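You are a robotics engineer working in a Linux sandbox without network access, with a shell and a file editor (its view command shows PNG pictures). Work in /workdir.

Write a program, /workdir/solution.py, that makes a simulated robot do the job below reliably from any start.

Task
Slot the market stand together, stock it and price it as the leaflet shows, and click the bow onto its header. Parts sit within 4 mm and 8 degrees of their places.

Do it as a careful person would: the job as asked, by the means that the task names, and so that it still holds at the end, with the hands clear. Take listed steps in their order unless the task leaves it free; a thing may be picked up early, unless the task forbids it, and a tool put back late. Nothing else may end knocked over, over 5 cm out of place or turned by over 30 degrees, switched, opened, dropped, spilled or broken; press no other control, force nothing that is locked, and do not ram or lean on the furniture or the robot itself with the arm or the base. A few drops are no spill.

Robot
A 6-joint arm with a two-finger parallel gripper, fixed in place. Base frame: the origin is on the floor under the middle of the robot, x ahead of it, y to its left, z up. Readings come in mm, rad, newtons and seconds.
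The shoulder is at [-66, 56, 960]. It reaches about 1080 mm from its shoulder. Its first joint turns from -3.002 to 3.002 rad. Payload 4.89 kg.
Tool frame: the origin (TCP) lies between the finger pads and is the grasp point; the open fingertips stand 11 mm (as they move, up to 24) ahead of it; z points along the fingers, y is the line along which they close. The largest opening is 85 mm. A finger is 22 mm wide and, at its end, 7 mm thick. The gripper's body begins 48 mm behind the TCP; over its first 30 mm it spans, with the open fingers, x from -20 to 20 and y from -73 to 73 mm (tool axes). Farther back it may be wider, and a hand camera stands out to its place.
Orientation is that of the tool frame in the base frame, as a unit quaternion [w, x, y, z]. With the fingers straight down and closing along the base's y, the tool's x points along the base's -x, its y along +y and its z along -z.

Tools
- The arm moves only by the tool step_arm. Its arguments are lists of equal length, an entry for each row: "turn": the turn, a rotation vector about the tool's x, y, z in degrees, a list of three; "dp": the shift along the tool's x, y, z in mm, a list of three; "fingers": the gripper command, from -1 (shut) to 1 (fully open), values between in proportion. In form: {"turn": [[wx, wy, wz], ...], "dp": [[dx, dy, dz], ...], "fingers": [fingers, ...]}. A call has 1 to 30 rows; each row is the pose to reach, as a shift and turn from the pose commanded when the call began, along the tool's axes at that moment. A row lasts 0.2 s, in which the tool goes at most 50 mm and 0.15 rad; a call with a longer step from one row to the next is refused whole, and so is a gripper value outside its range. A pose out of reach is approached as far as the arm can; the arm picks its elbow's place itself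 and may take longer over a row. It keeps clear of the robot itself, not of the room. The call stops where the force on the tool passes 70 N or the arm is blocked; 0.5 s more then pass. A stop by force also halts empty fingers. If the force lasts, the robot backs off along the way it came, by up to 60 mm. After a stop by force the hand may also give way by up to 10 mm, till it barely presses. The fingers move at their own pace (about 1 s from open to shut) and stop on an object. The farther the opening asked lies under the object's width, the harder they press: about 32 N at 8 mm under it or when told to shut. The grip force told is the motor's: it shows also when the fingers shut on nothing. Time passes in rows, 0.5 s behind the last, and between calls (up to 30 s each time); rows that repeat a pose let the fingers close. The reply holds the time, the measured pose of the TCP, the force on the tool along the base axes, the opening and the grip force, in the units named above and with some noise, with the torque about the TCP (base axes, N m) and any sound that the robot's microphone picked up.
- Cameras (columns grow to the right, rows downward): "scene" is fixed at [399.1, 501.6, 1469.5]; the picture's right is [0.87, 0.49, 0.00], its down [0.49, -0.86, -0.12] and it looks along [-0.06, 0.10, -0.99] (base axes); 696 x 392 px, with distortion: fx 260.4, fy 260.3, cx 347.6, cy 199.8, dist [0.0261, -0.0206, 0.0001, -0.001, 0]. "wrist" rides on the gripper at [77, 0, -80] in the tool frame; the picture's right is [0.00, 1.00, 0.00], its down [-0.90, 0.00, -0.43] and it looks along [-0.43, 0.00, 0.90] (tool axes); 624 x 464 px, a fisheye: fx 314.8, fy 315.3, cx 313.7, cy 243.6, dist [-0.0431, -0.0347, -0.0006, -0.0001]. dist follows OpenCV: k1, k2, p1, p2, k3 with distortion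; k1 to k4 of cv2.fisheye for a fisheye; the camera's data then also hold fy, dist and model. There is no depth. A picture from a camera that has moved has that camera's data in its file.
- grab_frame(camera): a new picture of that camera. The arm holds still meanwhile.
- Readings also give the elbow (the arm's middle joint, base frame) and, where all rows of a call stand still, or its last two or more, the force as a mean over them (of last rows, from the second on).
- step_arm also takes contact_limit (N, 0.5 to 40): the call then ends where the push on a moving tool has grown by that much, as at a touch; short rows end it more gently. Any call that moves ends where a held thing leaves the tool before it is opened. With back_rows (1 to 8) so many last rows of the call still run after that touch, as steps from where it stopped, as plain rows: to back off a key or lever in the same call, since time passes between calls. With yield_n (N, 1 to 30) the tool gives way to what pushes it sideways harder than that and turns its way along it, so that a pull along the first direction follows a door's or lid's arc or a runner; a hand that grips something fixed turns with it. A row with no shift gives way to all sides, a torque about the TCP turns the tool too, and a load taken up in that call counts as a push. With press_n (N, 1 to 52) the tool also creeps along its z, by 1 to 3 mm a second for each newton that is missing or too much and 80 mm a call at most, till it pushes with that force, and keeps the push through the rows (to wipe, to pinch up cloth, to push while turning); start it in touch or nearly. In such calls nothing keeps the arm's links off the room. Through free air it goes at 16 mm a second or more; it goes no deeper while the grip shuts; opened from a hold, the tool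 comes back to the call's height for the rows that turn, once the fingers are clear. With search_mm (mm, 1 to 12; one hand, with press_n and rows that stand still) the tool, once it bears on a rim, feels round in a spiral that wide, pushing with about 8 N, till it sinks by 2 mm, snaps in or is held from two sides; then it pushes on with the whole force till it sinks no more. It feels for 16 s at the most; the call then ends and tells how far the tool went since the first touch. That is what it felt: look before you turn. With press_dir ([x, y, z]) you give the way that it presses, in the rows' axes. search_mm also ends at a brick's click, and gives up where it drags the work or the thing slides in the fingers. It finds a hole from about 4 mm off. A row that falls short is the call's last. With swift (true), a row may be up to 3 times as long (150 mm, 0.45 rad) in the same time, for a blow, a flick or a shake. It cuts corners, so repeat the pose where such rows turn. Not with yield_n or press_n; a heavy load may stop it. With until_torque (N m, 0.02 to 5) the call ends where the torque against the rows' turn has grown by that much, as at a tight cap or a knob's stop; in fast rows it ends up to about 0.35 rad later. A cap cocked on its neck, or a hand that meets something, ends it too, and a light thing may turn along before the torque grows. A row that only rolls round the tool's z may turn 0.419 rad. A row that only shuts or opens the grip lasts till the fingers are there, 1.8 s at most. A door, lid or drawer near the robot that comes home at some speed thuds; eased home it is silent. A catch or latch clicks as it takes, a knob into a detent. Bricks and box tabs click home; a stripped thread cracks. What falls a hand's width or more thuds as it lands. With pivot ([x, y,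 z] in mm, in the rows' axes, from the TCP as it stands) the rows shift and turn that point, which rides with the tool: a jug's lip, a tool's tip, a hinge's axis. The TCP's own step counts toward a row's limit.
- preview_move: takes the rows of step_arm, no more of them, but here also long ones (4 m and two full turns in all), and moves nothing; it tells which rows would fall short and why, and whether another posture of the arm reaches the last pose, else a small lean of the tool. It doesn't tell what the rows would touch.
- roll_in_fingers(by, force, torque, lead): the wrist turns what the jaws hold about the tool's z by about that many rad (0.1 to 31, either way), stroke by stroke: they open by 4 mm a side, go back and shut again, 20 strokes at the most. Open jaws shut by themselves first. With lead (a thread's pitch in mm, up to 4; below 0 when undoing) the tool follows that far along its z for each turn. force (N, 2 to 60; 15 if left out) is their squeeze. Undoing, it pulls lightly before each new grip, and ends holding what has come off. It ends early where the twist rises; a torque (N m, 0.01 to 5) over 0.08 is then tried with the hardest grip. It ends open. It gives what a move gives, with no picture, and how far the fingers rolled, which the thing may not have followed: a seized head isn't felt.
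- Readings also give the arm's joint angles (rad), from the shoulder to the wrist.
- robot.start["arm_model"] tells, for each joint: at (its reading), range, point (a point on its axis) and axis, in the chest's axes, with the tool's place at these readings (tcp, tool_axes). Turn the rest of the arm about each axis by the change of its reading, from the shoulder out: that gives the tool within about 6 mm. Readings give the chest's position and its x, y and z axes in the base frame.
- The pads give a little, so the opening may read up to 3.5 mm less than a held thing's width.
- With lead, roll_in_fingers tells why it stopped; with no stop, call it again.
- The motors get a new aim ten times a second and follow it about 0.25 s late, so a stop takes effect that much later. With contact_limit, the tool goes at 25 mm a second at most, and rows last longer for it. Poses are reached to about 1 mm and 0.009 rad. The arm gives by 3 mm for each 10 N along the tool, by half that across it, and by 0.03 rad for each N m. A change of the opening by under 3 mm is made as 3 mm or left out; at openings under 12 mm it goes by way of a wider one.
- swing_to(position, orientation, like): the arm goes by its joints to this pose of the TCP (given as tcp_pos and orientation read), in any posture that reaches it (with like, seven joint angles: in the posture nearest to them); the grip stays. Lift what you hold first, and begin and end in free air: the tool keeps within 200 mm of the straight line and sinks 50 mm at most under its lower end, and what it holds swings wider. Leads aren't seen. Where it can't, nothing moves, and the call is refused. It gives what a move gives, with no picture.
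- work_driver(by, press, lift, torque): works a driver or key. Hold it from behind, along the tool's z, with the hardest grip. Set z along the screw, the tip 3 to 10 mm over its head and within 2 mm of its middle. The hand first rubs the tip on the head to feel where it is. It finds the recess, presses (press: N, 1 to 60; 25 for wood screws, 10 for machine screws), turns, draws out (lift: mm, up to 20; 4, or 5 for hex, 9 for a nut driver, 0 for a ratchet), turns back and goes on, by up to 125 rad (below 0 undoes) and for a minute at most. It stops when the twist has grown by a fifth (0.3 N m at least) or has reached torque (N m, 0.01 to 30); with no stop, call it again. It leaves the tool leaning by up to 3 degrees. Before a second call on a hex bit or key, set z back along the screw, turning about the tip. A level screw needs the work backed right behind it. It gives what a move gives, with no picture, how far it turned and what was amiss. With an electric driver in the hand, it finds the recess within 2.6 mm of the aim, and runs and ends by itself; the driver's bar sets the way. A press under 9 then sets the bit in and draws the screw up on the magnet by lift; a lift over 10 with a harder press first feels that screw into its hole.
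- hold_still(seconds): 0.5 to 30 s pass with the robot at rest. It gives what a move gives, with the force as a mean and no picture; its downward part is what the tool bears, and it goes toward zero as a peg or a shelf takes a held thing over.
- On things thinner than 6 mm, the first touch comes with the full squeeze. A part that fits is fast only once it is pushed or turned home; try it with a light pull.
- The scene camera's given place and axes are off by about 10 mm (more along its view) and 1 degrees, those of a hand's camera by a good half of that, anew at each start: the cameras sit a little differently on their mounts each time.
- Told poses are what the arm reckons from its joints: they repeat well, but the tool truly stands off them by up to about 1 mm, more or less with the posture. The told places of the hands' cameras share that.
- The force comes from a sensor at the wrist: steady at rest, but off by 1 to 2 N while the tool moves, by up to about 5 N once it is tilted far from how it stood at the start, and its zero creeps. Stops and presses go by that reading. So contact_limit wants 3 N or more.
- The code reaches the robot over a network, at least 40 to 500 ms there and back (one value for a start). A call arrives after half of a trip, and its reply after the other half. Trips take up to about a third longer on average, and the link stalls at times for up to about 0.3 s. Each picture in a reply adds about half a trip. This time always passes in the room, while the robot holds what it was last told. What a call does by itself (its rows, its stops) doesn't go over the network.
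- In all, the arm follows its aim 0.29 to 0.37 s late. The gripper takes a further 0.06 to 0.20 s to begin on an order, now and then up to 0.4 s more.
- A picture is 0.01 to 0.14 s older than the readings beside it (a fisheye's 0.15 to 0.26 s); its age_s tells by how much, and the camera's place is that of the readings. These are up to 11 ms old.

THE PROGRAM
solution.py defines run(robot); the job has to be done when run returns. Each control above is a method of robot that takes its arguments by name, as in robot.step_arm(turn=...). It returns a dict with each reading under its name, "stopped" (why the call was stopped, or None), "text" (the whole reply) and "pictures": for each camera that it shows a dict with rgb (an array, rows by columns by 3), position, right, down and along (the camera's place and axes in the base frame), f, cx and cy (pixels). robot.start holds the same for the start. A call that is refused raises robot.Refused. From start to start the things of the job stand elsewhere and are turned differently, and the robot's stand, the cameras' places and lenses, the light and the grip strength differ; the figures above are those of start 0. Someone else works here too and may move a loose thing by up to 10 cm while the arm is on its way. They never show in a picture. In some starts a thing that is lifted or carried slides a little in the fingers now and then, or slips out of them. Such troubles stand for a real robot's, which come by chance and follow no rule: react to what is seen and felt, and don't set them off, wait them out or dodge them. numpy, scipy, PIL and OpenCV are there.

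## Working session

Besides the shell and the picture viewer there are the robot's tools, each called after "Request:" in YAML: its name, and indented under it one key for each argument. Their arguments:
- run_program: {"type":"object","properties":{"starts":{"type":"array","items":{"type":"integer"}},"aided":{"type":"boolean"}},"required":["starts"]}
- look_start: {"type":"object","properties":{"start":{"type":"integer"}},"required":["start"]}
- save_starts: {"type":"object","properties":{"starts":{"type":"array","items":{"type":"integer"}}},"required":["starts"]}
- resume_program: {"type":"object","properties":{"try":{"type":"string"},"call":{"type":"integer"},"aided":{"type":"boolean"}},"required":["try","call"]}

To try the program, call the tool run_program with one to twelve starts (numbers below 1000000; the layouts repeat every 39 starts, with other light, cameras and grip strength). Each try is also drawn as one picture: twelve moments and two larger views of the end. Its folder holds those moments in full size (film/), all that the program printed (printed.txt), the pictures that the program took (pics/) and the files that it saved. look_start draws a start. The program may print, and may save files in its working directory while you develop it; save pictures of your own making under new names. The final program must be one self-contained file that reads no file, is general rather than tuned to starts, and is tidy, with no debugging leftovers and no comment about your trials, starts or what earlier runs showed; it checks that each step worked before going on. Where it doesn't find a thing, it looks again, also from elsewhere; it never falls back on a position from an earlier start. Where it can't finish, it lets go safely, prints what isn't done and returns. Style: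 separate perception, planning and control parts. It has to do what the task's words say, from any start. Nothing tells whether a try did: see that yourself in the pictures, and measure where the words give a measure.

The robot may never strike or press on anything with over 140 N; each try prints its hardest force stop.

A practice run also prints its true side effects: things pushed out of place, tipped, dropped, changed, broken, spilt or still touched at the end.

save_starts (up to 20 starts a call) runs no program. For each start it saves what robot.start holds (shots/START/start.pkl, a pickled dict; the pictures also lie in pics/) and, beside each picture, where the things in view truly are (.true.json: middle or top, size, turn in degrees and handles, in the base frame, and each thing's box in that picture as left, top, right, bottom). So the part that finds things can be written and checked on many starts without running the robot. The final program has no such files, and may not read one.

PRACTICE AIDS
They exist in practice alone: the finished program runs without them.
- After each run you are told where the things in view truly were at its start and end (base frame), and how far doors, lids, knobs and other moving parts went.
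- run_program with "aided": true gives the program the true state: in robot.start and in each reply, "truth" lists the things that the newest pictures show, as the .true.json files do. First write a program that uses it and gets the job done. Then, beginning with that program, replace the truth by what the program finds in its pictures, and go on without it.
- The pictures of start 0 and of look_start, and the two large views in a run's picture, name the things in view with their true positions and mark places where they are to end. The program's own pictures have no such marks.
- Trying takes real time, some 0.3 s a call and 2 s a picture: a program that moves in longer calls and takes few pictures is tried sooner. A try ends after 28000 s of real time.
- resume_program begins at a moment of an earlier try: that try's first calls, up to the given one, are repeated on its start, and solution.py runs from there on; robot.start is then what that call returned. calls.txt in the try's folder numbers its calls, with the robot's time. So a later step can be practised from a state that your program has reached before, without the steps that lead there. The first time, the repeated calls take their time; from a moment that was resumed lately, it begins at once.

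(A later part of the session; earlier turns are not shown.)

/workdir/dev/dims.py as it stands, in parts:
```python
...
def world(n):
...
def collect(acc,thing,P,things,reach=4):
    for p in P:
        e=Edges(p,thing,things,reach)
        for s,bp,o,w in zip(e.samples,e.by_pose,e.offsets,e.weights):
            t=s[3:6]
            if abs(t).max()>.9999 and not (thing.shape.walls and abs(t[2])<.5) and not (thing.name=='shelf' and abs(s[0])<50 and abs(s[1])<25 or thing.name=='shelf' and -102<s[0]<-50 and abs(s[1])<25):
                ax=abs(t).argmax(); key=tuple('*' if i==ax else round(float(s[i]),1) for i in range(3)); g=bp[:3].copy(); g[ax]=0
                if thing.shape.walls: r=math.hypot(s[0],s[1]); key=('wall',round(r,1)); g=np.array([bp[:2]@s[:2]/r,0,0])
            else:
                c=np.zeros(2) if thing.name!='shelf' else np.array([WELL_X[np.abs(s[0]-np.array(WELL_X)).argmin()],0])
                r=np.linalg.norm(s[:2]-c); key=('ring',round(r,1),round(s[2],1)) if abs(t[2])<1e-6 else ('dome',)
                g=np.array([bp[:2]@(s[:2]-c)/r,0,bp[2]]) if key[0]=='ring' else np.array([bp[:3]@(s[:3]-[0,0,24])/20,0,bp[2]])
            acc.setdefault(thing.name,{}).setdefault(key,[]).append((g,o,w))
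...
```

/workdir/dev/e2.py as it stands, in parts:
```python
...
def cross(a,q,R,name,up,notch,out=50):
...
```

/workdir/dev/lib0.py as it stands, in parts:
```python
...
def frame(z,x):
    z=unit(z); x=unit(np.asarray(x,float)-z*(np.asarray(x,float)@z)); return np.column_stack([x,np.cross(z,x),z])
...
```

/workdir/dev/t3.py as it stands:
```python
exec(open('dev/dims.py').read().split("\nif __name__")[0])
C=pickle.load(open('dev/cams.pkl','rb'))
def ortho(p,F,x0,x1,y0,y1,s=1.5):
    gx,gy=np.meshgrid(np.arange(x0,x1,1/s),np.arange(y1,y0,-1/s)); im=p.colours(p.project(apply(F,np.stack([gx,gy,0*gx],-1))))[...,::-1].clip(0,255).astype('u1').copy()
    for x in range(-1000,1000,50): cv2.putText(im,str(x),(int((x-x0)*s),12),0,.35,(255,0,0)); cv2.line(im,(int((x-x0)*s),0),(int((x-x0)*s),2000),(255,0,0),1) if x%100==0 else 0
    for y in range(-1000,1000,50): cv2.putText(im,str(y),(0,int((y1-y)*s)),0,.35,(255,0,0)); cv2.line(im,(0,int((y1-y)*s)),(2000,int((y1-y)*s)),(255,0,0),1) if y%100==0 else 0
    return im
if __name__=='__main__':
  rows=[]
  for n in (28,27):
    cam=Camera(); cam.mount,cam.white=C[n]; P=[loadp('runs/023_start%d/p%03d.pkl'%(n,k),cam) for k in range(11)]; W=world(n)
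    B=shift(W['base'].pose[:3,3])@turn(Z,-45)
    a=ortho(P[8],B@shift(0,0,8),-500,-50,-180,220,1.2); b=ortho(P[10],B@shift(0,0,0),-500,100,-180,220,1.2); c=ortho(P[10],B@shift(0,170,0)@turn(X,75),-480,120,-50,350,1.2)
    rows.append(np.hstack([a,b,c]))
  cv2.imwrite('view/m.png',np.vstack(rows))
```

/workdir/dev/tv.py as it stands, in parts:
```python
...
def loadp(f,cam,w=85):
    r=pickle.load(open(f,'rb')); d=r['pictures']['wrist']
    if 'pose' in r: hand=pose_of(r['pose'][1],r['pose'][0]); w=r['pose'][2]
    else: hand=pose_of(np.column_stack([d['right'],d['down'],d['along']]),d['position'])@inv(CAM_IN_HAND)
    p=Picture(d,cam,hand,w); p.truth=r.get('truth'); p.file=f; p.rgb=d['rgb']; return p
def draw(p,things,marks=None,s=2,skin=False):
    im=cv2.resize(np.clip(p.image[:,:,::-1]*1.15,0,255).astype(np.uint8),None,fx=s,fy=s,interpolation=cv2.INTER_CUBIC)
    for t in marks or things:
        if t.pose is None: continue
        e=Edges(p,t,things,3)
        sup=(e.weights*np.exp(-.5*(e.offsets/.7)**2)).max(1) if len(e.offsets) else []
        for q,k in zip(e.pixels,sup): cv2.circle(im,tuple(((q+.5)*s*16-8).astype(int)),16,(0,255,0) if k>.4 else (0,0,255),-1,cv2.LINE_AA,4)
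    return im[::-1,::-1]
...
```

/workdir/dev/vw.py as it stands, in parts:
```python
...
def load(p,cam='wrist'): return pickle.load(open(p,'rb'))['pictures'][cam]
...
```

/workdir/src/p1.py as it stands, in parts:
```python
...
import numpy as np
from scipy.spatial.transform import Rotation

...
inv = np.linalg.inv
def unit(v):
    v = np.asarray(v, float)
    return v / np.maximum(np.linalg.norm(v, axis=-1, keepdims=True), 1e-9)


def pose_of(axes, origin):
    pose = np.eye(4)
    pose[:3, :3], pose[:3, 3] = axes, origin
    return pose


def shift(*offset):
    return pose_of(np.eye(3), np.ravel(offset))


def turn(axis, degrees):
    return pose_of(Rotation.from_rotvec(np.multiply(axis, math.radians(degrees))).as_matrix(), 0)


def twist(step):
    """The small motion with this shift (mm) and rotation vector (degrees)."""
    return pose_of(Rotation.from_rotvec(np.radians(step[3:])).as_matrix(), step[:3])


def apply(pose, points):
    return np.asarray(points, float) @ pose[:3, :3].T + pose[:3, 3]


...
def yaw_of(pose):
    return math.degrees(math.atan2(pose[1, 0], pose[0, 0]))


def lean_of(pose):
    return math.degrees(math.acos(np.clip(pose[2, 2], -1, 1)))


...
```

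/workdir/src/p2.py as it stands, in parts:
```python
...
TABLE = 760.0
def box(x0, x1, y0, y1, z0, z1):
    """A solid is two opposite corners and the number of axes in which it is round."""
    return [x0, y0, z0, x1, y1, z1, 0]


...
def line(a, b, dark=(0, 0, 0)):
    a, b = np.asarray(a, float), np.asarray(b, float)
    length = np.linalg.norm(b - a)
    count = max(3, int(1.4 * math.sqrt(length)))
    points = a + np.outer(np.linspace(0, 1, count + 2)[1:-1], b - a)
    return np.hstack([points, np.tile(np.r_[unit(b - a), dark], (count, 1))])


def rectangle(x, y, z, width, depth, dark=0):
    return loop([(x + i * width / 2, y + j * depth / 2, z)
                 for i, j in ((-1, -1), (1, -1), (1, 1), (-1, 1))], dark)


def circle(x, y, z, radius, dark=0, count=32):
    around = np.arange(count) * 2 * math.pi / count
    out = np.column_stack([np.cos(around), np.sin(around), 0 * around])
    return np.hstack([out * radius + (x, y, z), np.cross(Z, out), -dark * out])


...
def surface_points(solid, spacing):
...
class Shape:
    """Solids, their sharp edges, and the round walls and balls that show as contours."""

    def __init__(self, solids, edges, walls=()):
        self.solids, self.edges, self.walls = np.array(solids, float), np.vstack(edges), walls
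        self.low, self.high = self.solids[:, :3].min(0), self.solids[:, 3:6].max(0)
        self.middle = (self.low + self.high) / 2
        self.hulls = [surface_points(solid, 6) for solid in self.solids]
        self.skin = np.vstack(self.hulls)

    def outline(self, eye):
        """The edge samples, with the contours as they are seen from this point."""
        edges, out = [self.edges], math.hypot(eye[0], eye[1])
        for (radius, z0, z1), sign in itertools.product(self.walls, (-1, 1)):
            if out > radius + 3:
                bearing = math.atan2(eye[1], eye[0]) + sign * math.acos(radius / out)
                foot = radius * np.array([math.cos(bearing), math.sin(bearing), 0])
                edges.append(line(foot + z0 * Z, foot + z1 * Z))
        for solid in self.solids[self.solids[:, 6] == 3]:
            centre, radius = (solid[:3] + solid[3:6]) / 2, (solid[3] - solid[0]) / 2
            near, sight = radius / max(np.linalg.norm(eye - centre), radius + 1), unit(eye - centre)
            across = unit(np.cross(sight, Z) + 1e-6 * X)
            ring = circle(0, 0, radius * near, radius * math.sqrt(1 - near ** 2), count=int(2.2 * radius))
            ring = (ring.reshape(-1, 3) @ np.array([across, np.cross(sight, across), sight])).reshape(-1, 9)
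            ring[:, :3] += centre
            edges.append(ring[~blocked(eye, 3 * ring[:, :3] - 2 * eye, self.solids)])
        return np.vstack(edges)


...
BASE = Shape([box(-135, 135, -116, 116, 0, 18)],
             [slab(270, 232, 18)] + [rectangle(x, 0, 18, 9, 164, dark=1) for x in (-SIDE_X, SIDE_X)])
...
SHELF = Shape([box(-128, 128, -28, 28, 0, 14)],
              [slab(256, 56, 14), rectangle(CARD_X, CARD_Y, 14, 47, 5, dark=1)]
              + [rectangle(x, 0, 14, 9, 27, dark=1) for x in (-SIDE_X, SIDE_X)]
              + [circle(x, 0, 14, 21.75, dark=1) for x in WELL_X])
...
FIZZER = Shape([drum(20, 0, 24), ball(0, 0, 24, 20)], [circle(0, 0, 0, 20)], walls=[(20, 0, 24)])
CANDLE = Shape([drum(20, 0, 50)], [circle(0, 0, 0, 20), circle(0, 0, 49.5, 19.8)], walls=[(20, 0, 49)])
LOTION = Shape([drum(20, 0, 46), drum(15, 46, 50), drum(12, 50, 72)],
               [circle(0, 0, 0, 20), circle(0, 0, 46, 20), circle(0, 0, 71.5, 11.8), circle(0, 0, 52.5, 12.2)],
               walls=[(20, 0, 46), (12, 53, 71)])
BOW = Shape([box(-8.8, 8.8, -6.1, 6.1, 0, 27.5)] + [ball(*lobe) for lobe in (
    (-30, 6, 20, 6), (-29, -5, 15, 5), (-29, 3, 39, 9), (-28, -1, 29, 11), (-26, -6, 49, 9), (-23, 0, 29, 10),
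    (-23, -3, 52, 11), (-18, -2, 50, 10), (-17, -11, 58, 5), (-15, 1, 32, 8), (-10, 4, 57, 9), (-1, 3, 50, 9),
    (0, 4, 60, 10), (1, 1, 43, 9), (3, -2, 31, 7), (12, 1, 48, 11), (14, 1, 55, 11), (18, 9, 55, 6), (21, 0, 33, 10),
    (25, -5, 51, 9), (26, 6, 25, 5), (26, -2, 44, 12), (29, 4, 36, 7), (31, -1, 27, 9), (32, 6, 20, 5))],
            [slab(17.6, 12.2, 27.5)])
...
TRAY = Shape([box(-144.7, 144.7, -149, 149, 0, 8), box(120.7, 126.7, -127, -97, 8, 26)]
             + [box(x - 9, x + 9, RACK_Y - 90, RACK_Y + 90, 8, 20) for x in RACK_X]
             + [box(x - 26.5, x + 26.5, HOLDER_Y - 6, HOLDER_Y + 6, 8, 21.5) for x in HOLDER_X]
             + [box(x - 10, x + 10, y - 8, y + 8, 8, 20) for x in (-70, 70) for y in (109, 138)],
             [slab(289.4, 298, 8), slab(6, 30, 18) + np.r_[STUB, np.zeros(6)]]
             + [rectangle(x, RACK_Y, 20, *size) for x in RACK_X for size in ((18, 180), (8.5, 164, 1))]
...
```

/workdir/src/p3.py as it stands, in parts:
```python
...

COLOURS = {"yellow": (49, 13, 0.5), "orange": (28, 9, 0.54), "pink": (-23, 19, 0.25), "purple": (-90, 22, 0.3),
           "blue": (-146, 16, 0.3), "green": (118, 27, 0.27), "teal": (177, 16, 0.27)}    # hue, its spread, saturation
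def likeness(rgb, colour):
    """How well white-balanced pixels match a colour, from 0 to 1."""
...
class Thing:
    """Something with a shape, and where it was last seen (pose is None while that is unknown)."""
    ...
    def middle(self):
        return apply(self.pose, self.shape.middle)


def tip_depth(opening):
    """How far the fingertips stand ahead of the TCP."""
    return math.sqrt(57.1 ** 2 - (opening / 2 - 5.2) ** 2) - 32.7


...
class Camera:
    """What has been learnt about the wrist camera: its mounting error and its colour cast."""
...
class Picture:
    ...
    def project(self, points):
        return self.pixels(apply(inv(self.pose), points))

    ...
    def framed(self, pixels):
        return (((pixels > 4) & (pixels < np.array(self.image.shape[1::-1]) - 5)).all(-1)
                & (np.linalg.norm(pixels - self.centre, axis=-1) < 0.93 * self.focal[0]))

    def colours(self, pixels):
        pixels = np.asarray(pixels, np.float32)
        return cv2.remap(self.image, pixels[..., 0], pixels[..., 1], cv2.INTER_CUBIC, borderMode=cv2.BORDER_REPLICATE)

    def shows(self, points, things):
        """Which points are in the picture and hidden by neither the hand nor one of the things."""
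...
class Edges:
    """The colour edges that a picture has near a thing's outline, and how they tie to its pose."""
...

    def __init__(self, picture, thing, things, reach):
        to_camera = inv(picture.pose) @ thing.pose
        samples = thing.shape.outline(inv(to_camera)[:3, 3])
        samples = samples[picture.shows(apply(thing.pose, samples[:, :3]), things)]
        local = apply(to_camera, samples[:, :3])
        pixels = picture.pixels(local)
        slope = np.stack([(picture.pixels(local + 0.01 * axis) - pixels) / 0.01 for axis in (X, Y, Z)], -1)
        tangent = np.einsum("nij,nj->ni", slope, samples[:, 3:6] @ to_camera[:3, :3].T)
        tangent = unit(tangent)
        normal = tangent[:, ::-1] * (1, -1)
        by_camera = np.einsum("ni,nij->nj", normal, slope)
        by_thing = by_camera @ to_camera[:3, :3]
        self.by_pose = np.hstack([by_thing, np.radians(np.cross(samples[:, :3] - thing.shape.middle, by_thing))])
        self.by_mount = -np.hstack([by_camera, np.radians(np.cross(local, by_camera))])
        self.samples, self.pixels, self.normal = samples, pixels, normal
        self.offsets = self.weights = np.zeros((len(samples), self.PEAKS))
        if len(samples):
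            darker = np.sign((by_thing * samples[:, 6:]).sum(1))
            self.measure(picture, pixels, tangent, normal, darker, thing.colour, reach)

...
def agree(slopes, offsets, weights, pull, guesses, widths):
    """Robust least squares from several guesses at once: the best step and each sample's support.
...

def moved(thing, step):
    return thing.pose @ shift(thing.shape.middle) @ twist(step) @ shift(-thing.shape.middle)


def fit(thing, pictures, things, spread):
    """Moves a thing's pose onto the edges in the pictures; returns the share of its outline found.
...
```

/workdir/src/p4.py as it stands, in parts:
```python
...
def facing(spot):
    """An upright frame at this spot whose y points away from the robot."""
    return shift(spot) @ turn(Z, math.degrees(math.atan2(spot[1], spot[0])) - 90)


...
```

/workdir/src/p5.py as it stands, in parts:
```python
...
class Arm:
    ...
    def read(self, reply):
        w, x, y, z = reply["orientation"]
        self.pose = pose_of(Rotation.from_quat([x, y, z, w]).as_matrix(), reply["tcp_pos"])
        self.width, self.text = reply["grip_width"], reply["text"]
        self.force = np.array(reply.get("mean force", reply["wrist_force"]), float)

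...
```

View /workdir/view/m.png

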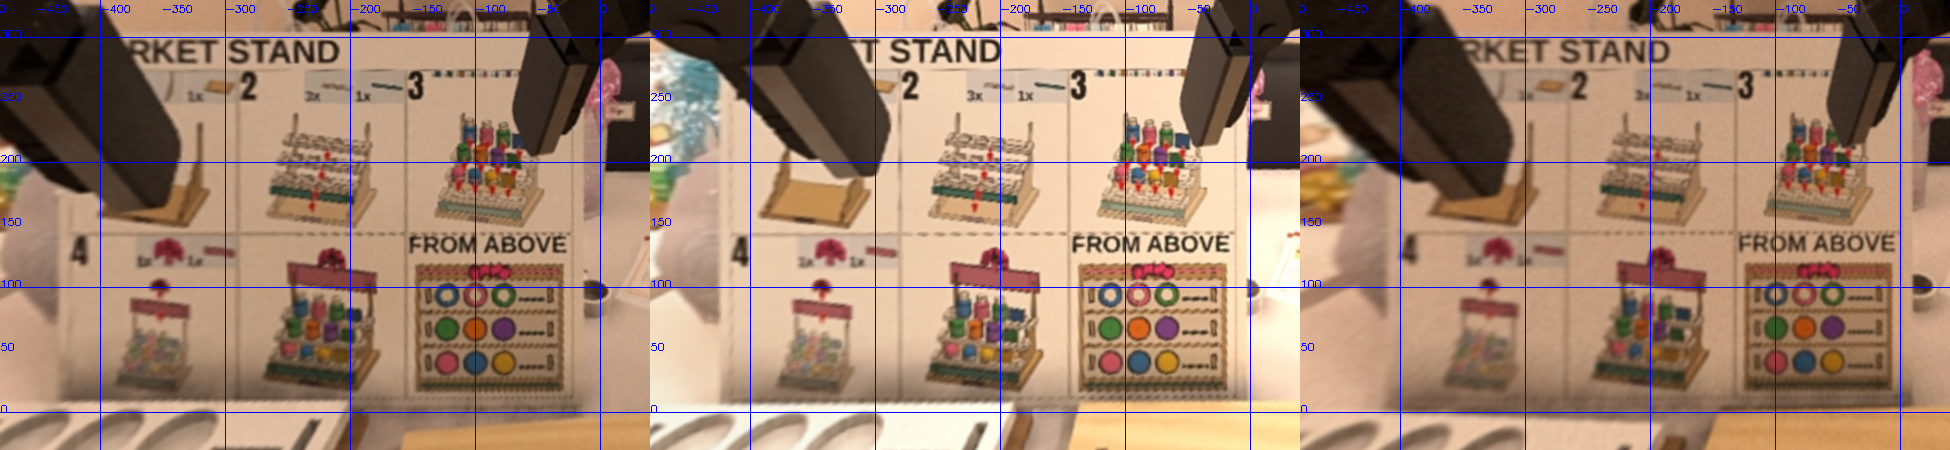

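```bash
cd /workdir && cat >> src/p2.py <<'E'


def leaflet_shape():
    """The leaflet leans back by 14 degrees; its printed frames help to find it."""
    sheet = np.vstack([rectangle(0, 156.5, 0, 420, 297), rectangle(134.5, 67.5, 0, 119, 105, dark=1),
                       line((-200, 143, 0), (200, 143, 0)), line((-200, 274, 0), (200, 274, 0))]
                      + [line((x, 18, 0), (x, 274, 0)) for x in (-67, 67)]
                      + [circle(x, y, 0, 10, dark=1, count=8) for x in (100, 123, 146) for y in (39, 66, 93)])
    leaning = (sheet.reshape(-1, 3) @ turn(X, 76)[:3, :3].T).reshape(-1, 9)
    return Shape([box(-210, 210, z / 4 + 0.5, z / 4 + 8, z - 12, z) for z in range(12, 301, 12)], [leaning])


LEAFLET = leaflet_shape()


E
python - <<'E'
s=open('/workdir/src/p3.py').read()
s=s.replace('''    def __init__(self, picture, thing, things, reach):
        to_camera''','''    def __init__(self, picture, thing, things, reach, pivot):
        to_camera''')
s=s.replace('''        by_thing = by_camera @ to_camera[:3, :3]
        self.by_pose = np.hstack([by_thing, np.radians(np.cross(samples[:, :3] - thing.shape.middle, by_thing))])
''','''        to_pivot = inv(pivot) @ picture.pose
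        by_pivot = by_camera @ to_pivot[:3, :3].T
        self.by_pose = np.hstack([by_pivot, np.radians(np.cross(apply(to_pivot, local), by_pivot))])
''')
s=s.replace("darker = np.sign((by_thing * samples[:, 6:]).sum(1))","darker = np.sign((by_camera @ to_camera[:3, :3] * samples[:, 6:]).sum(1))")
s=s.replace('''        return apply(self.pose, self.shape.middle)
''','''        return apply(self.pose, self.shape.middle)

    @property
    def pivot(self):
        """An upright frame at the thing's middle."""
        return shift(self.middle) @ turn(Z, yaw_of(self.pose))
''')
a=s.index('def moved(')
s=s[:a]+'''def fit(group, pictures, things, spread, pivot=None):
    """Moves a rigid group of things onto the edges in the pictures; returns the share of its outline found.

    spread holds the expected error of the pose: three shifts and three turns about the pivot.
    """
    pivot = group[0].pivot if pivot is None else pivot
    spread, pull, support = np.array(spread, float), np.zeros(6), np.zeros(1)
    random, shape = np.random.default_rng(0), group[0].shape
    nearest = min(np.linalg.norm(group[0].middle - picture.pose[:3, 3]) for picture in pictures)
    stray = max(spread[:3].max(), math.radians(spread[3:].max()) * (shape.high - shape.middle).max())
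    reach = np.clip(2.5 * stray * pictures[0].focal[0] / nearest, 4, 24)
    for count, scale, far, widths in ((60, 1.2, reach, (3, 2, 1.5, 1, 1)), (20, 0.6, reach, (2, 1.5, 1, 1)),
                                      (0, 0, 3, (1, 0.7, 0.7, 0.7))):
        edges = [Edges(picture, thing, things, far, pivot) for picture in pictures for thing in group]
        slopes, offsets, weights = (np.vstack([getattr(e, key) for e in edges])
                                    for key in ("by_pose", "offsets", "weights"))
        if len(slopes) < 12:
            return 0.0
        guesses = np.vstack([np.zeros(6), scale * random.standard_normal((count, 6)) * (spread > 0)])
        step, support = agree(slopes * spread, offsets, weights, pull, guesses, widths)
        for thing in group:
            thing.pose = pivot @ twist(step * spread) @ inv(pivot) @ thing.pose
        pivot, pull = pivot @ twist(step * spread), pull - step
    return float(support.mean())


def calibrate(camera, pictures, marks, things):
    """Finds the camera's mounting error together with the poses of flat things seen in all pictures."""
    spread = np.r_[[6, 6, 9, 0.7, 0.7, 0.7], np.tile([4, 4, 0, 0, 0, 1], len(marks))]
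    random = np.random.default_rng(0)
    for count, reach, widths in ((60, 20, (8, 5, 4, 3, 2, 1.5)), (20, 10, (4, 3, 2, 1.5)), (0, 4, (1.5, 1, 0.7)),
                                 (0, 3, (0.7, 0.7, 0.7))):
        slopes, offsets, weights = [], [], []
        for picture, (k, mark) in itertools.product(pictures, enumerate(marks, 1)):
            edges = Edges(picture, mark, things, reach, mark.pose)
            rows = np.zeros((len(edges.offsets), len(spread)))
            rows[:, :6], rows[:, 6 * k:6 * k + 6] = edges.by_mount, edges.by_pose
            slopes.append(rows * spread)
            offsets.append(edges.offsets)
            weights.append(edges.weights)
        guesses = np.vstack([0 * spread, reach / 20 * random.standard_normal((count, len(spread)))])
        step, support = agree(np.vstack(slopes), np.vstack(offsets), np.vstack(weights), 0, guesses, widths)
        step = (step * spread).reshape(-1, 6)
        camera.mount = camera.mount @ twist(step[0])
        for mark, own in zip(marks, step[1:]):
            mark.pose = mark.pose @ twist(own)
    return float(support.mean())


def balance_white(camera, pictures, shelves, things):
    """Takes the camera's colour cast from the white shelves, where they are not overexposed."""
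    spots = np.vstack([apply(shelf.pose, [(x, y, 14.5) for x in (-101, -52, 0, 52, 101) for y in (-21, 21)])
                       for shelf in shelves])
    seen = np.vstack([picture.colours(picture.project(spots)[None])[0][picture.shows(spots, things)]
                      for picture in pictures])
    white = np.median(seen[seen.max(1) <= max(235, np.percentile(seen.max(1), 10))], 0)
    camera.white = white / white.mean()


def plane_grid(frame, cells, cell):
    """The points of a square grid in the frame's level plane."""
    ticks = (np.arange(cells) - cells // 2) * cell
    return apply(frame, np.stack(np.meshgrid(ticks, ticks, [0]), -1)[:, :, 0])


def in_view(picture, grid, things):
    coarse = grid[2::4, 2::4]
    seen = picture.shows(coarse.reshape(-1, 3), things).reshape(coarse.shape[:2])
    return cv2.resize(cv2.erode(seen.astype(np.float32), np.ones((2, 2))), grid.shape[1::-1])


def find_outline(shape, pictures, frame, yaws, count, things=()):
    """The best places, apart from each other, for a flat shape whose top lies in the frame's plane."""
    cells, cell = 512, 3.0
    grid, field, views = plane_grid(frame, cells, cell), 0, 0.5
    for picture in pictures:
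        image = np.log(picture.colours(picture.project(grid)).clip(0) + 20)
        doubled = ((np.gradient(image, axis=1) + 1j * np.gradient(image, axis=0)) ** 2).sum(2)
        seen = in_view(picture, grid, things)
        field, views = field + seen * doubled / (np.abs(doubled) + 0.01), views + seen
    spectrum = np.fft.fft2(ndimage.gaussian_filter(field / views, 0.8))
    top = np.median(shape.edges[:, 2])
    edges = shape.edges[(np.abs(shape.edges[:, 5]) < 0.1) & (np.abs(shape.edges[:, 2] - top) < 7)]
    scores = []
    for yaw in yaws:
        spots, tangents = apply(turn(Z, yaw), edges[:, :3]), apply(turn(Z, yaw), edges[:, 3:6])
        template = np.zeros((cells, cells), complex)
        np.add.at(template, tuple(np.round(spots[:, 1::-1] / cell).astype(int).T), -(tangents @ (1, 1j, 0)) ** 2)
        scores.append(np.fft.ifft2(spectrum * np.fft.fft2(template).conj()).real.astype(np.float32) / len(edges))
    scores, turns, found = np.max(scores, 0), np.argmax(scores, 0), []
    for _ in range(count):
        best = np.unravel_index(scores.argmax(), scores.shape)
        pose = pose_of(frame[:3, :3], grid[best] - top * Z) @ turn(Z, yaws[turns[best]])
        found.append((scores[best], pose))
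        scores[(np.abs(apply(inv(pose), grid)[..., :2]) < 0.85 * (shape.high - shape.low)[:2]).all(2)] = -1
    return found


'''
open('/workdir/src/p3.py','w').write(s)
s=open('/workdir/src/p1.py').read()
s=s.replace("from scipy.spatial","from scipy import ndimage\nfrom scipy.spatial"); open('/workdir/src/p1.py','w').write(s)
E
sed -i 's/Edges(p,t,things,3)/Edges(p,t,things,3,t.pose)/' dev/tv.py; sed -i 's/Edges(p,thing,things,reach)/Edges(p,thing,things,reach,thing.pose)/' dev/dims.py
cat > dev/t5.py <<'E'
exec(open('dev/t3.py').read().split("\nif __name__")[0])
for n in (31,22,9,28,19,26,27,34,38,29,10,3):
    cam=Camera(); P=[loadp('runs/023_start%d/p%03d.pkl'%(n,k),cam) for k in range(3)]; W=world(n); t0=time.time()
    F=facing(unit(P[1].hand[:3,3]*(1,1,0))*750+TABLE*Z); o='%d'%n
    def err(r,keys):
        s,T=r; D=min((inv(W[k].pose)@T for k in W if k.startswith(keys)),key=lambda D:np.linalg.norm(D[:2,3])); return ' %.2f(%d,%d,%d)'%(s,D[0,3],D[1,3],yaw_of(D))
    o+=' B'+''.join(err(r,'base') for r in find_outline(BASE,P,F@shift(0,0,18),range(-45,46,2),2))
    o+=' T'+''.join(err(r,'tray') for r in find_outline(TRAY,P,F@shift(0,0,16),range(-45,46,2),2))
    o+=' S'+''.join(err(r,'shelf') for r in find_outline(SHELF,P,F@shift(0,0,30),[a+b for a in range(-46,47,2) for b in (0,180)],4))
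    print(o,round(time.time()-t0,1))
print([np.median(s.edges[:,2]) for s in (BASE,TRAY,SHELF)])
E
python dev/t5.py
```

```text
31 B 0.42(2,-1,0) 0.24(304,-31,0) T 0.31(2,-1,0) 0.23(-320,-22,-1) S 0.35(-13,0,0) 0.35(7,0,0) 0.31(10,-4,0) 0.22(607,-18,178) 2.5
22 B 0.55(3,0,0) 0.25(342,25,7) T 0.31(8,0,0) 0.23(-332,-4,-1) S 0.45(-5,0,0) 0.43(3,1,0) 0.41(5,0,0) 0.20(630,-2,-175) 2.6
9 B 0.48(4,-6,0) 0.28(318,-3,3) T 0.34(2,-10,1) 0.25(-326,-14,-2) S 0.36(3,-5,0) 0.33(4,-5,0) 0.31(7,-9,0) 0.22(697,77,51) 2.5
28 B 0.55(2,1,0) 0.24(313,-3,-4) T 0.28(9,0,-1) 0.19(54,740,-3) S 0.55(3,0,0) 0.51(-2,0,0) 0.51(2,0,0) 0.18(991,280,35) 2.4
19 B 0.48(-6,-3,0) 0.21(313,29,-1) T 0.26(-1,-7,0) 0.20(-335,-38,0) S 0.44(-6,1,0) 0.42(-3,2,0) 0.39(-3,3,0) 0.18(653,27,42) 2.5
26 B 0.49(2,-4,0) 0.24(325,-25,2) T 0.28(-5,-12,6) 0.20(57,763,-1) S 0.48(4,-4,0) 0.47(1,-4,0) 0.46(0,-5,0) 0.17(664,-39,-1) 2.6
27 B 0.47(-7,9,0) 0.23(305,-20,-1) T 0.34(-2,8,-1) 0.22(-353,0,2) S 0.42(-10,9,0) 0.38(-9,12,0) 0.34(-11,12,1) 0.22(637,20,47) 2.6
34 B 0.37(-16,-9,0) 0.25(316,-61,1) T 0.25(-15,-10,3) 0.18(-353,-4,0) S 0.20(-18,-9,0) 0.17(-616,58,174) 0.16(18,11,2) 0.15(-1161,788,170) 2.8
38 B 0.38(-1,8,0) 0.26(330,-24,-3) T 0.33(2,0,0) 0.22(-378,-13,1) S 0.39(-10,9,0) 0.38(11,-17,0) 0.38(-11,14,0) 0.19(617,-8,0) 2.9
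29 B 0.43(-6,2,0) 0.24(341,28,-3) T 0.28(-7,3,2) 0.23(-354,-26,4) S 0.45(-8,4,0) 0.43(-8,5,0) 0.38(-8,8,0) 0.18(665,-20,-8) 2.7
10 B 0.42(4,-7,0) 0.27(311,-2,0) T 0.33(5,-15,-2) 0.20(-290,-32,-2) S 0.33(7,-3,0) 0.28(9,82,-2) 0.22(12,164,0) 0.21(638,-79,173) 2.7
3 B 0.16(458,490,-5) 0.15(783,438,2) T 0.16(389,497,6) 0.15(-916,620,-47) S 0.17(1147,342,-156) 0.16(-191,550,169) 0.15(1058,412,-146) 0.12(1130,399,11) 2.5
[np.float64(18.0), np.float64(20.0), np.float64(14.0)]
```

```bash
cd /workdir && python - <<'E'
s=open('/workdir/src/p2.py').read()
s=s.replace('''    def __init__(self, solids, edges, walls=()):
        self.solids, self.edges, self.walls = np.array(solids, float), np.vstack(edges), walls
''','''    def __init__(self, solids, edges, walls=(), cap=math.inf):
        self.solids, self.edges, self.walls = np.array(solids, float), np.vstack(edges), walls
''')
s=s.replace('''        self.skin = np.vstack(self.hulls)
''','''        self.skin = np.vstack(self.hulls)
        spots = self.skin[np.random.default_rng(0).permutation(len(self.skin))[:120]]
        self.spots = spots + 1.5 * np.sign(self.middle - spots) * (self.high - self.low > 8)
        self.coloured = self.spots[:, 2] < cap
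''')
s=s.replace("walls=[(20, 0, 46), (12, 53, 71)])","walls=[(20, 0, 46), (12, 53, 71)], cap=52)")
s=s.replace('''    """Solids, their sharp edges, and the round walls and balls that show as contours."""
''','''    """Solids, their sharp edges, and the round walls and balls that show as contours.

    Its spots are a sample of points just under the surface; they are coloured up to the height of a cap.
    """
''')
open('/workdir/src/p2.py','w').write(s)
s=open('/workdir/src/p3.py').read()
s=s.replace('''"pink": (-23, 19, 0.25), "purple"''','''"pink": (-23, 19, 0.25), "purple"''')
s+='''def coverage(thing, pictures, things):
    """How much of the thing, where it should show, has its colour; None if it shows too little."""
    spots, others = apply(thing.pose, thing.shape.spots[thing.shape.coloured]), [t for t in things if t is not thing]
    seen = np.concatenate([likeness(picture.colours(picture.project(spots)[None])[0] / picture.camera.white,
                                    thing.colour)[picture.shows(spots, others)] for picture in pictures])
    return float(seen.mean()) if len(seen) > len(spots) / 3 else None


def evidence(picture, colour, things):
    """A map of where the picture speaks for (above zero) or against a thing of this colour."""
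    votes = likeness(picture.image / picture.camera.white, colour) - 0.3
    rows, columns = np.indices(votes.shape)
    screens = [(t.pose, t.shape.hulls, t.colour == colour or t.shape is LEAFLET) for t in things
               if t.pose is not None and t.shape not in (BASE, TRAY)]
    for pose, hulls, alike in screens + [(picture.hand, [surface_points(b, 20) for b in picture.fingers], False)]:
        cover = np.zeros(votes.shape, np.uint8)
        for hull in hulls:
            cv2.fillConvexPoly(cover, cv2.convexHull(picture.project(apply(pose, hull)).round().astype(np.int32)), 1)
        votes[cover > 0] = -0.1 if alike else votes[cover > 0].clip(0)
    votes[~picture.framed(np.dstack([columns, rows]))] = 0
    return cv2.GaussianBlur(votes.astype(np.float32), (0, 0), 1)


def rests(shape):
    """The ways in which a shape may stand or lie on a level surface, with its middle over the origin."""
    tips = [turn(X, tip) for tip in ((0, 90) if shape.walls else (-90, 90))]
    poses = [turn(Z, yaw) @ tip @ shift(-shape.middle) for tip in tips
             for yaw in range(0, 1 if shape.walls and lean_of(tip) < 1 else 360, 12)]
    return [shift(0, 0, -apply(pose, shape.skin)[:, 2].min()) @ pose for pose in poses]


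def find_coloured(thing, pictures, things, ground, count):
    """The poses, apart from each other, in which the thing best explains the colours in the pictures."""
    maps = [evidence(picture, thing.colour, things) for picture in pictures]

    def votes(points):
        total = 0
        for picture, image in zip(pictures, maps):
            pixels = picture.project(points).round().astype(int).clip(0, np.array(image.shape[::-1]) - 1)
            total = total + image[pixels[..., 1], pixels[..., 0]]
        return total / len(pictures)

    shape = thing.shape
    spots, signs = shape.spots[:40], np.where(shape.coloured[:40], 1, -1)
    lift = (shape.high - shape.low).min() / 2
    ground = ground[np.argsort(-votes(ground[:, None] + np.outer((0.5, 1, 1.5), lift * Z)).sum(1))[:500]]
    poses = np.array([shift(spot) @ rest for rest in rests(shape) for spot in ground])
    scores = np.concatenate([votes(ground[:, None] + apply(rest, spots)) @ signs for rest in rests(shape)])
    found = []
    for _ in range(count):
        found.append(poses[scores.argmax()])
        apart = np.abs((poses - found[-1])[:, :3] @ np.c_[spots[:8], np.ones(8)].T).max((1, 2))
        scores[apart < 22] = -np.inf
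    return found


'''
open('/workdir/src/p3.py','w').write(s)
E
cat > dev/t6.py <<'E'
exec(open('dev/t3.py').read().split("\nif __name__")[0])
ims=[]
for n in map(int,sys.argv[1:]):
    cam=Camera(); cam.mount,cam.white=C[n]; P=[loadp('runs/023_start%d/p%03d.pkl'%(n,k),cam) for k in (2,3,4)]; W=world(n); t0=time.time()
    W['leaf']=Thing('leaflet',LEAFLET,None,shift(W['base'].pose[:3,3])@turn(Z,-45)@shift(-215,133,0))
    W['bow']=Thing('bow',BOW,'pink'); A=list(W.values()); T=W['tray']; fit([T],P,A,(3,3,0,0,0,1))
    g=plane_grid(T.pose,130,4.).reshape(-1,3); g[:,2]+=8*(np.abs(apply(inv(T.pose),g)[:,:2])<147).all(1)
    G=[t for sh in (LOTION,CANDLE,FIZZER,BOW) for t in A if t.shape is sh]
    for t in G: t.pose=None
    print(n)
    for t in G:
        R=[]
        for T0 in find_coloured(t,P,A,g,5):
            t.pose=T0; up=lean_of(T0)<1
            s=fit([t],P,A,(3,3,0,0,0,0) if up else (4,4,6,12,12,8) if t.shape is BOW else (3,3,1,0,0,6)); c=coverage(t,P,A) or 0
            R.append((s*c,s,c,t.pose))
        R.sort(key=lambda r:-r[0]); t.pose=R[0][3]
        print('  ',t.colour,t.name,' '.join('%.2f/%.2f(%d,%d,%d)'%(r[1],r[2],*apply(inv(T.pose)@r[3],t.shape.middle)[:2],lean_of(r[3])) for r in R[:3]))
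    print(time.time()-t0); ims.append(draw(P[1],A,G)[200:800,300:1000])
cv2.imwrite('view/m.png',np.hstack(ims))
E
python dev/t6.py 31 26 19
```

```text
31
   blue lotion 0.25/0.67(85,-75,89) 0.24/0.66(85,-75,89) 0.24/0.63(85,-75,89)
   pink lotion 0.35/0.96(147,-139,89) 0.34/0.95(177,-133,89) 0.32/0.94(158,-129,89)
   green lotion 0.27/0.73(85,-9,0) 0.21/0.67(90,-2,89) 0.20/0.66(90,-2,89)
   orange candle 0.72/0.97(-39,-10,0) 0.31/0.82(-49,-3,89) 0.26/0.85(-41,-3,89)
   purple candle 0.51/0.63(22,-10,0) 0.20/0.61(27,3,89) 0.20/0.51(16,-9,89)
   green candle 0.38/0.24(84,54,0) 0.18/0.19(107,40,89) 0.12/0.00(31,138,89)
   yellow fizzer 0.61/0.89(-39,-76,0) 0.34/0.79(-39,-77,89) 0.31/0.82(-41,-77,89)
   pink fizzer 0.57/0.88(22,-76,0) 0.34/0.76(22,-72,89) 0.30/0.78(20,-77,89)
   blue fizzer 0.24/0.43(-39,55,89) 0.30/0.35(-44,71,89) 0.23/0.45(-41,62,89)
   pink bow 0.20/0.40(36,70,88) 0.20/0.32(10,69,81) 0.19/0.32(20,23,102)
7.405257701873779
26
   blue lotion 0.26/0.70(85,-77,89) 0.25/0.69(85,-78,89) 0.23/0.69(85,-76,89)
   pink lotion 0.38/0.94(173,-102,89) 0.36/0.91(175,-99,89) 0.35/0.94(153,-114,89)
   green lotion 0.28/0.78(94,-4,0) 0.21/0.67(101,1,89) 0.21/0.67(100,1,89)
   orange candle 0.66/0.99(-39,-11,0) 0.24/0.75(-43,-3,89) 0.24/0.70(-39,-1,89)
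   purple candle 0.49/0.74(22,-11,0) 0.21/0.55(25,-2,89) 0.19/0.56(23,-2,89)
   green candle 0.19/0.24(85,32,0) 0.16/0.26(76,57,0) 0.16/0.24(101,46,89)
   yellow fizzer 0.59/1.00(-40,-77,0) 0.40/0.88(-41,-78,89) 0.35/0.91(-41,-77,89)
   pink fizzer 0.51/0.99(22,-77,0) 0.36/0.89(23,-79,89) 0.37/0.83(24,-73,89)
   blue fizzer 0.27/0.41(-39,50,89) 0.22/0.38(-38,58,89) 0.19/0.40(-36,60,89)
   pink bow 0.59/0.75(162,-95,83) 0.39/0.67(164,-89,105) 0.35/0.51(150,-87,96)
7.246230840682983
19
   blue lotion 0.25/0.68(86,-77,89) 0.24/0.67(85,-75,89) 0.24/0.69(86,-75,89)
   pink lotion 0.31/0.86(135,-131,89) 0.31/0.82(130,-103,89) 0.32/0.77(139,-120,89)
   green lotion 0.28/0.77(99,0,0) 0.20/0.68(105,8,89) 0.19/0.67(108,7,89)
   orange candle 0.67/0.93(-39,-10,0) 0.26/0.72(-46,-2,89) 0.24/0.73(-42,-2,89)
   purple candle 0.51/0.66(22,-10,0) 0.18/0.59(30,2,89) 0.18/0.55(17,-3,89)
   green candle 0.43/0.30(84,54,0) 0.18/0.19(77,70,89) 0.16/0.22(77,59,89)
   yellow fizzer 0.60/0.98(-39,-76,0) 0.32/0.86(-40,-78,89) 0.29/0.90(-41,-76,89)
   pink fizzer 0.58/0.94(22,-77,0) 0.35/0.83(24,-78,89) 0.32/0.81(22,-78,89)
   blue fizzer 0.28/0.45(-39,55,0) 0.28/0.45(-39,51,89) 0.19/0.47(-39,55,89)
   pink bow 0.28/0.76(141,-100,71) 0.28/0.51(149,-104,100) 0.20/0.53(128,-104,86)
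7.247668743133545
```

View /workdir/view/m.png

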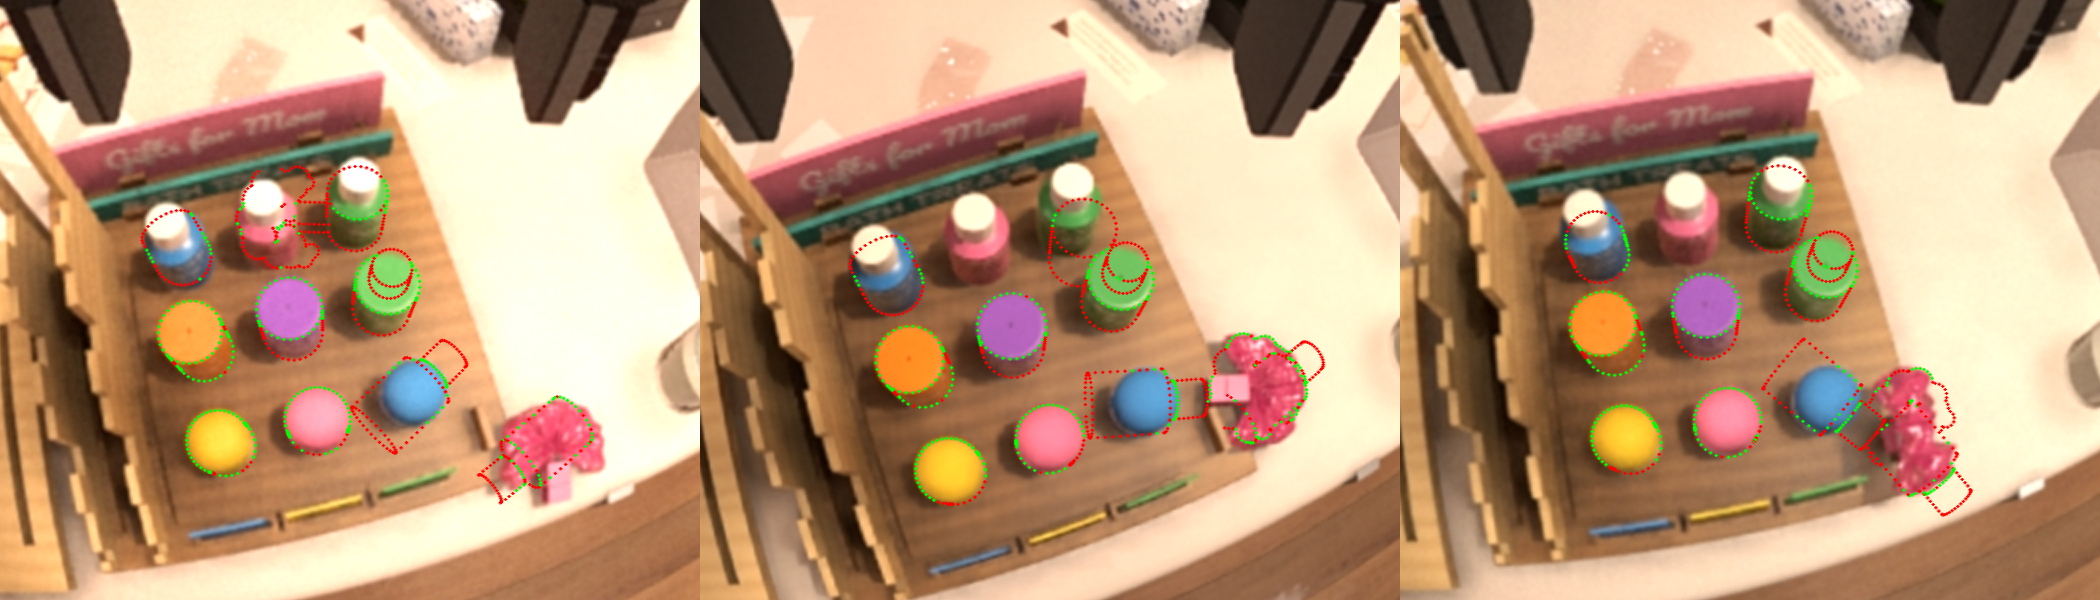

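```bash
cd /workdir && cat > dev/t7.py <<'E'
exec(open('dev/t3.py').read().split("\nif __name__")[0])
D={}
for n in (31,22,9,28,19,26,27,34,38,29):
    cam=Camera(); cam.mount,cam.white=C[n]; P=[loadp('runs/023_start%d/p%03d.pkl'%(n,k),cam) for k in (2,3,4,6,9)]; W=world(n); A=list(W.values())
    for k,t in W.items():
        if t.colour:
            s=fit([t],P,A,(2,2,0,0,0,0) if t.shape.walls else (2,2,0,3,0,1)); c=coverage(t,P,A) or 0
            if c<.15: continue
        pts=t.shape.skin; pts=pts[pts[:,2]<45] if t.shape is LOTION else pts
        if not t.colour: pts=pts[::5]
        w=apply(t.pose,pts)
        for p in P:
            q=p.project(w); ok=p.shows(w,A); m=np.zeros(p.image.shape[:2],'u1')
            for h in t.shape.hulls[:1 if t.shape is LOTION else 9]: cv2.fillConvexPoly(m,cv2.convexHull(p.project(apply(t.pose,h)).round().astype('i4')),1)
            m=cv2.erode(m,np.ones((4,4))); q=q[ok].round().astype(int); q=q[m[q[:,1],q[:,0]]>0]
            D.setdefault((t.colour,t.name),[]).append(p.image[q[:,1],q[:,0]]/cam.white)
D={k:np.vstack(v) for k,v in D.items()}; pickle.dump(D,open('dev/cols.pkl','wb'))
E
python dev/t7.py; cat > dev/t8.py <<'E'
exec(open('dev/tv.py').read()); D=pickle.load(open('dev/cols.pkl','rb'))
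ims=[]
for k,v in D.items():
    r,g,b=v.T; m=v.mean(1)+6; a=(r-(g+b)/2)/m; c=.866*(g-b)/m; im=np.full((300,300,3),255,'u1')
    for d in range(0,360,30): cv2.line(im,(120,150),(int(120+300*math.cos(math.radians(d))),int(150-300*math.sin(math.radians(d)))),(220,220,220))
    for rr in (50,100,150): cv2.circle(im,(120,150),rr,(220,220,220))
    im[(150-100*c).astype(int).clip(0,299),(120+100*a).astype(int).clip(0,299)]=v[:,::-1].clip(0,230)
    cv2.putText(im,'%s %s %.2f'%(*k,likeness(v,k[0]).mean() if k[0] else 0),(3,12),0,.45,(0,0,0)); ims.append(im)
while len(ims)%6: ims.append(0*im)
cv2.imwrite('view/m.png',np.vstack([np.hstack(ims[i:i+6]) for i in range(0,len(ims),6)]))
E
python dev/t8.py
```

```text
(no output)
```

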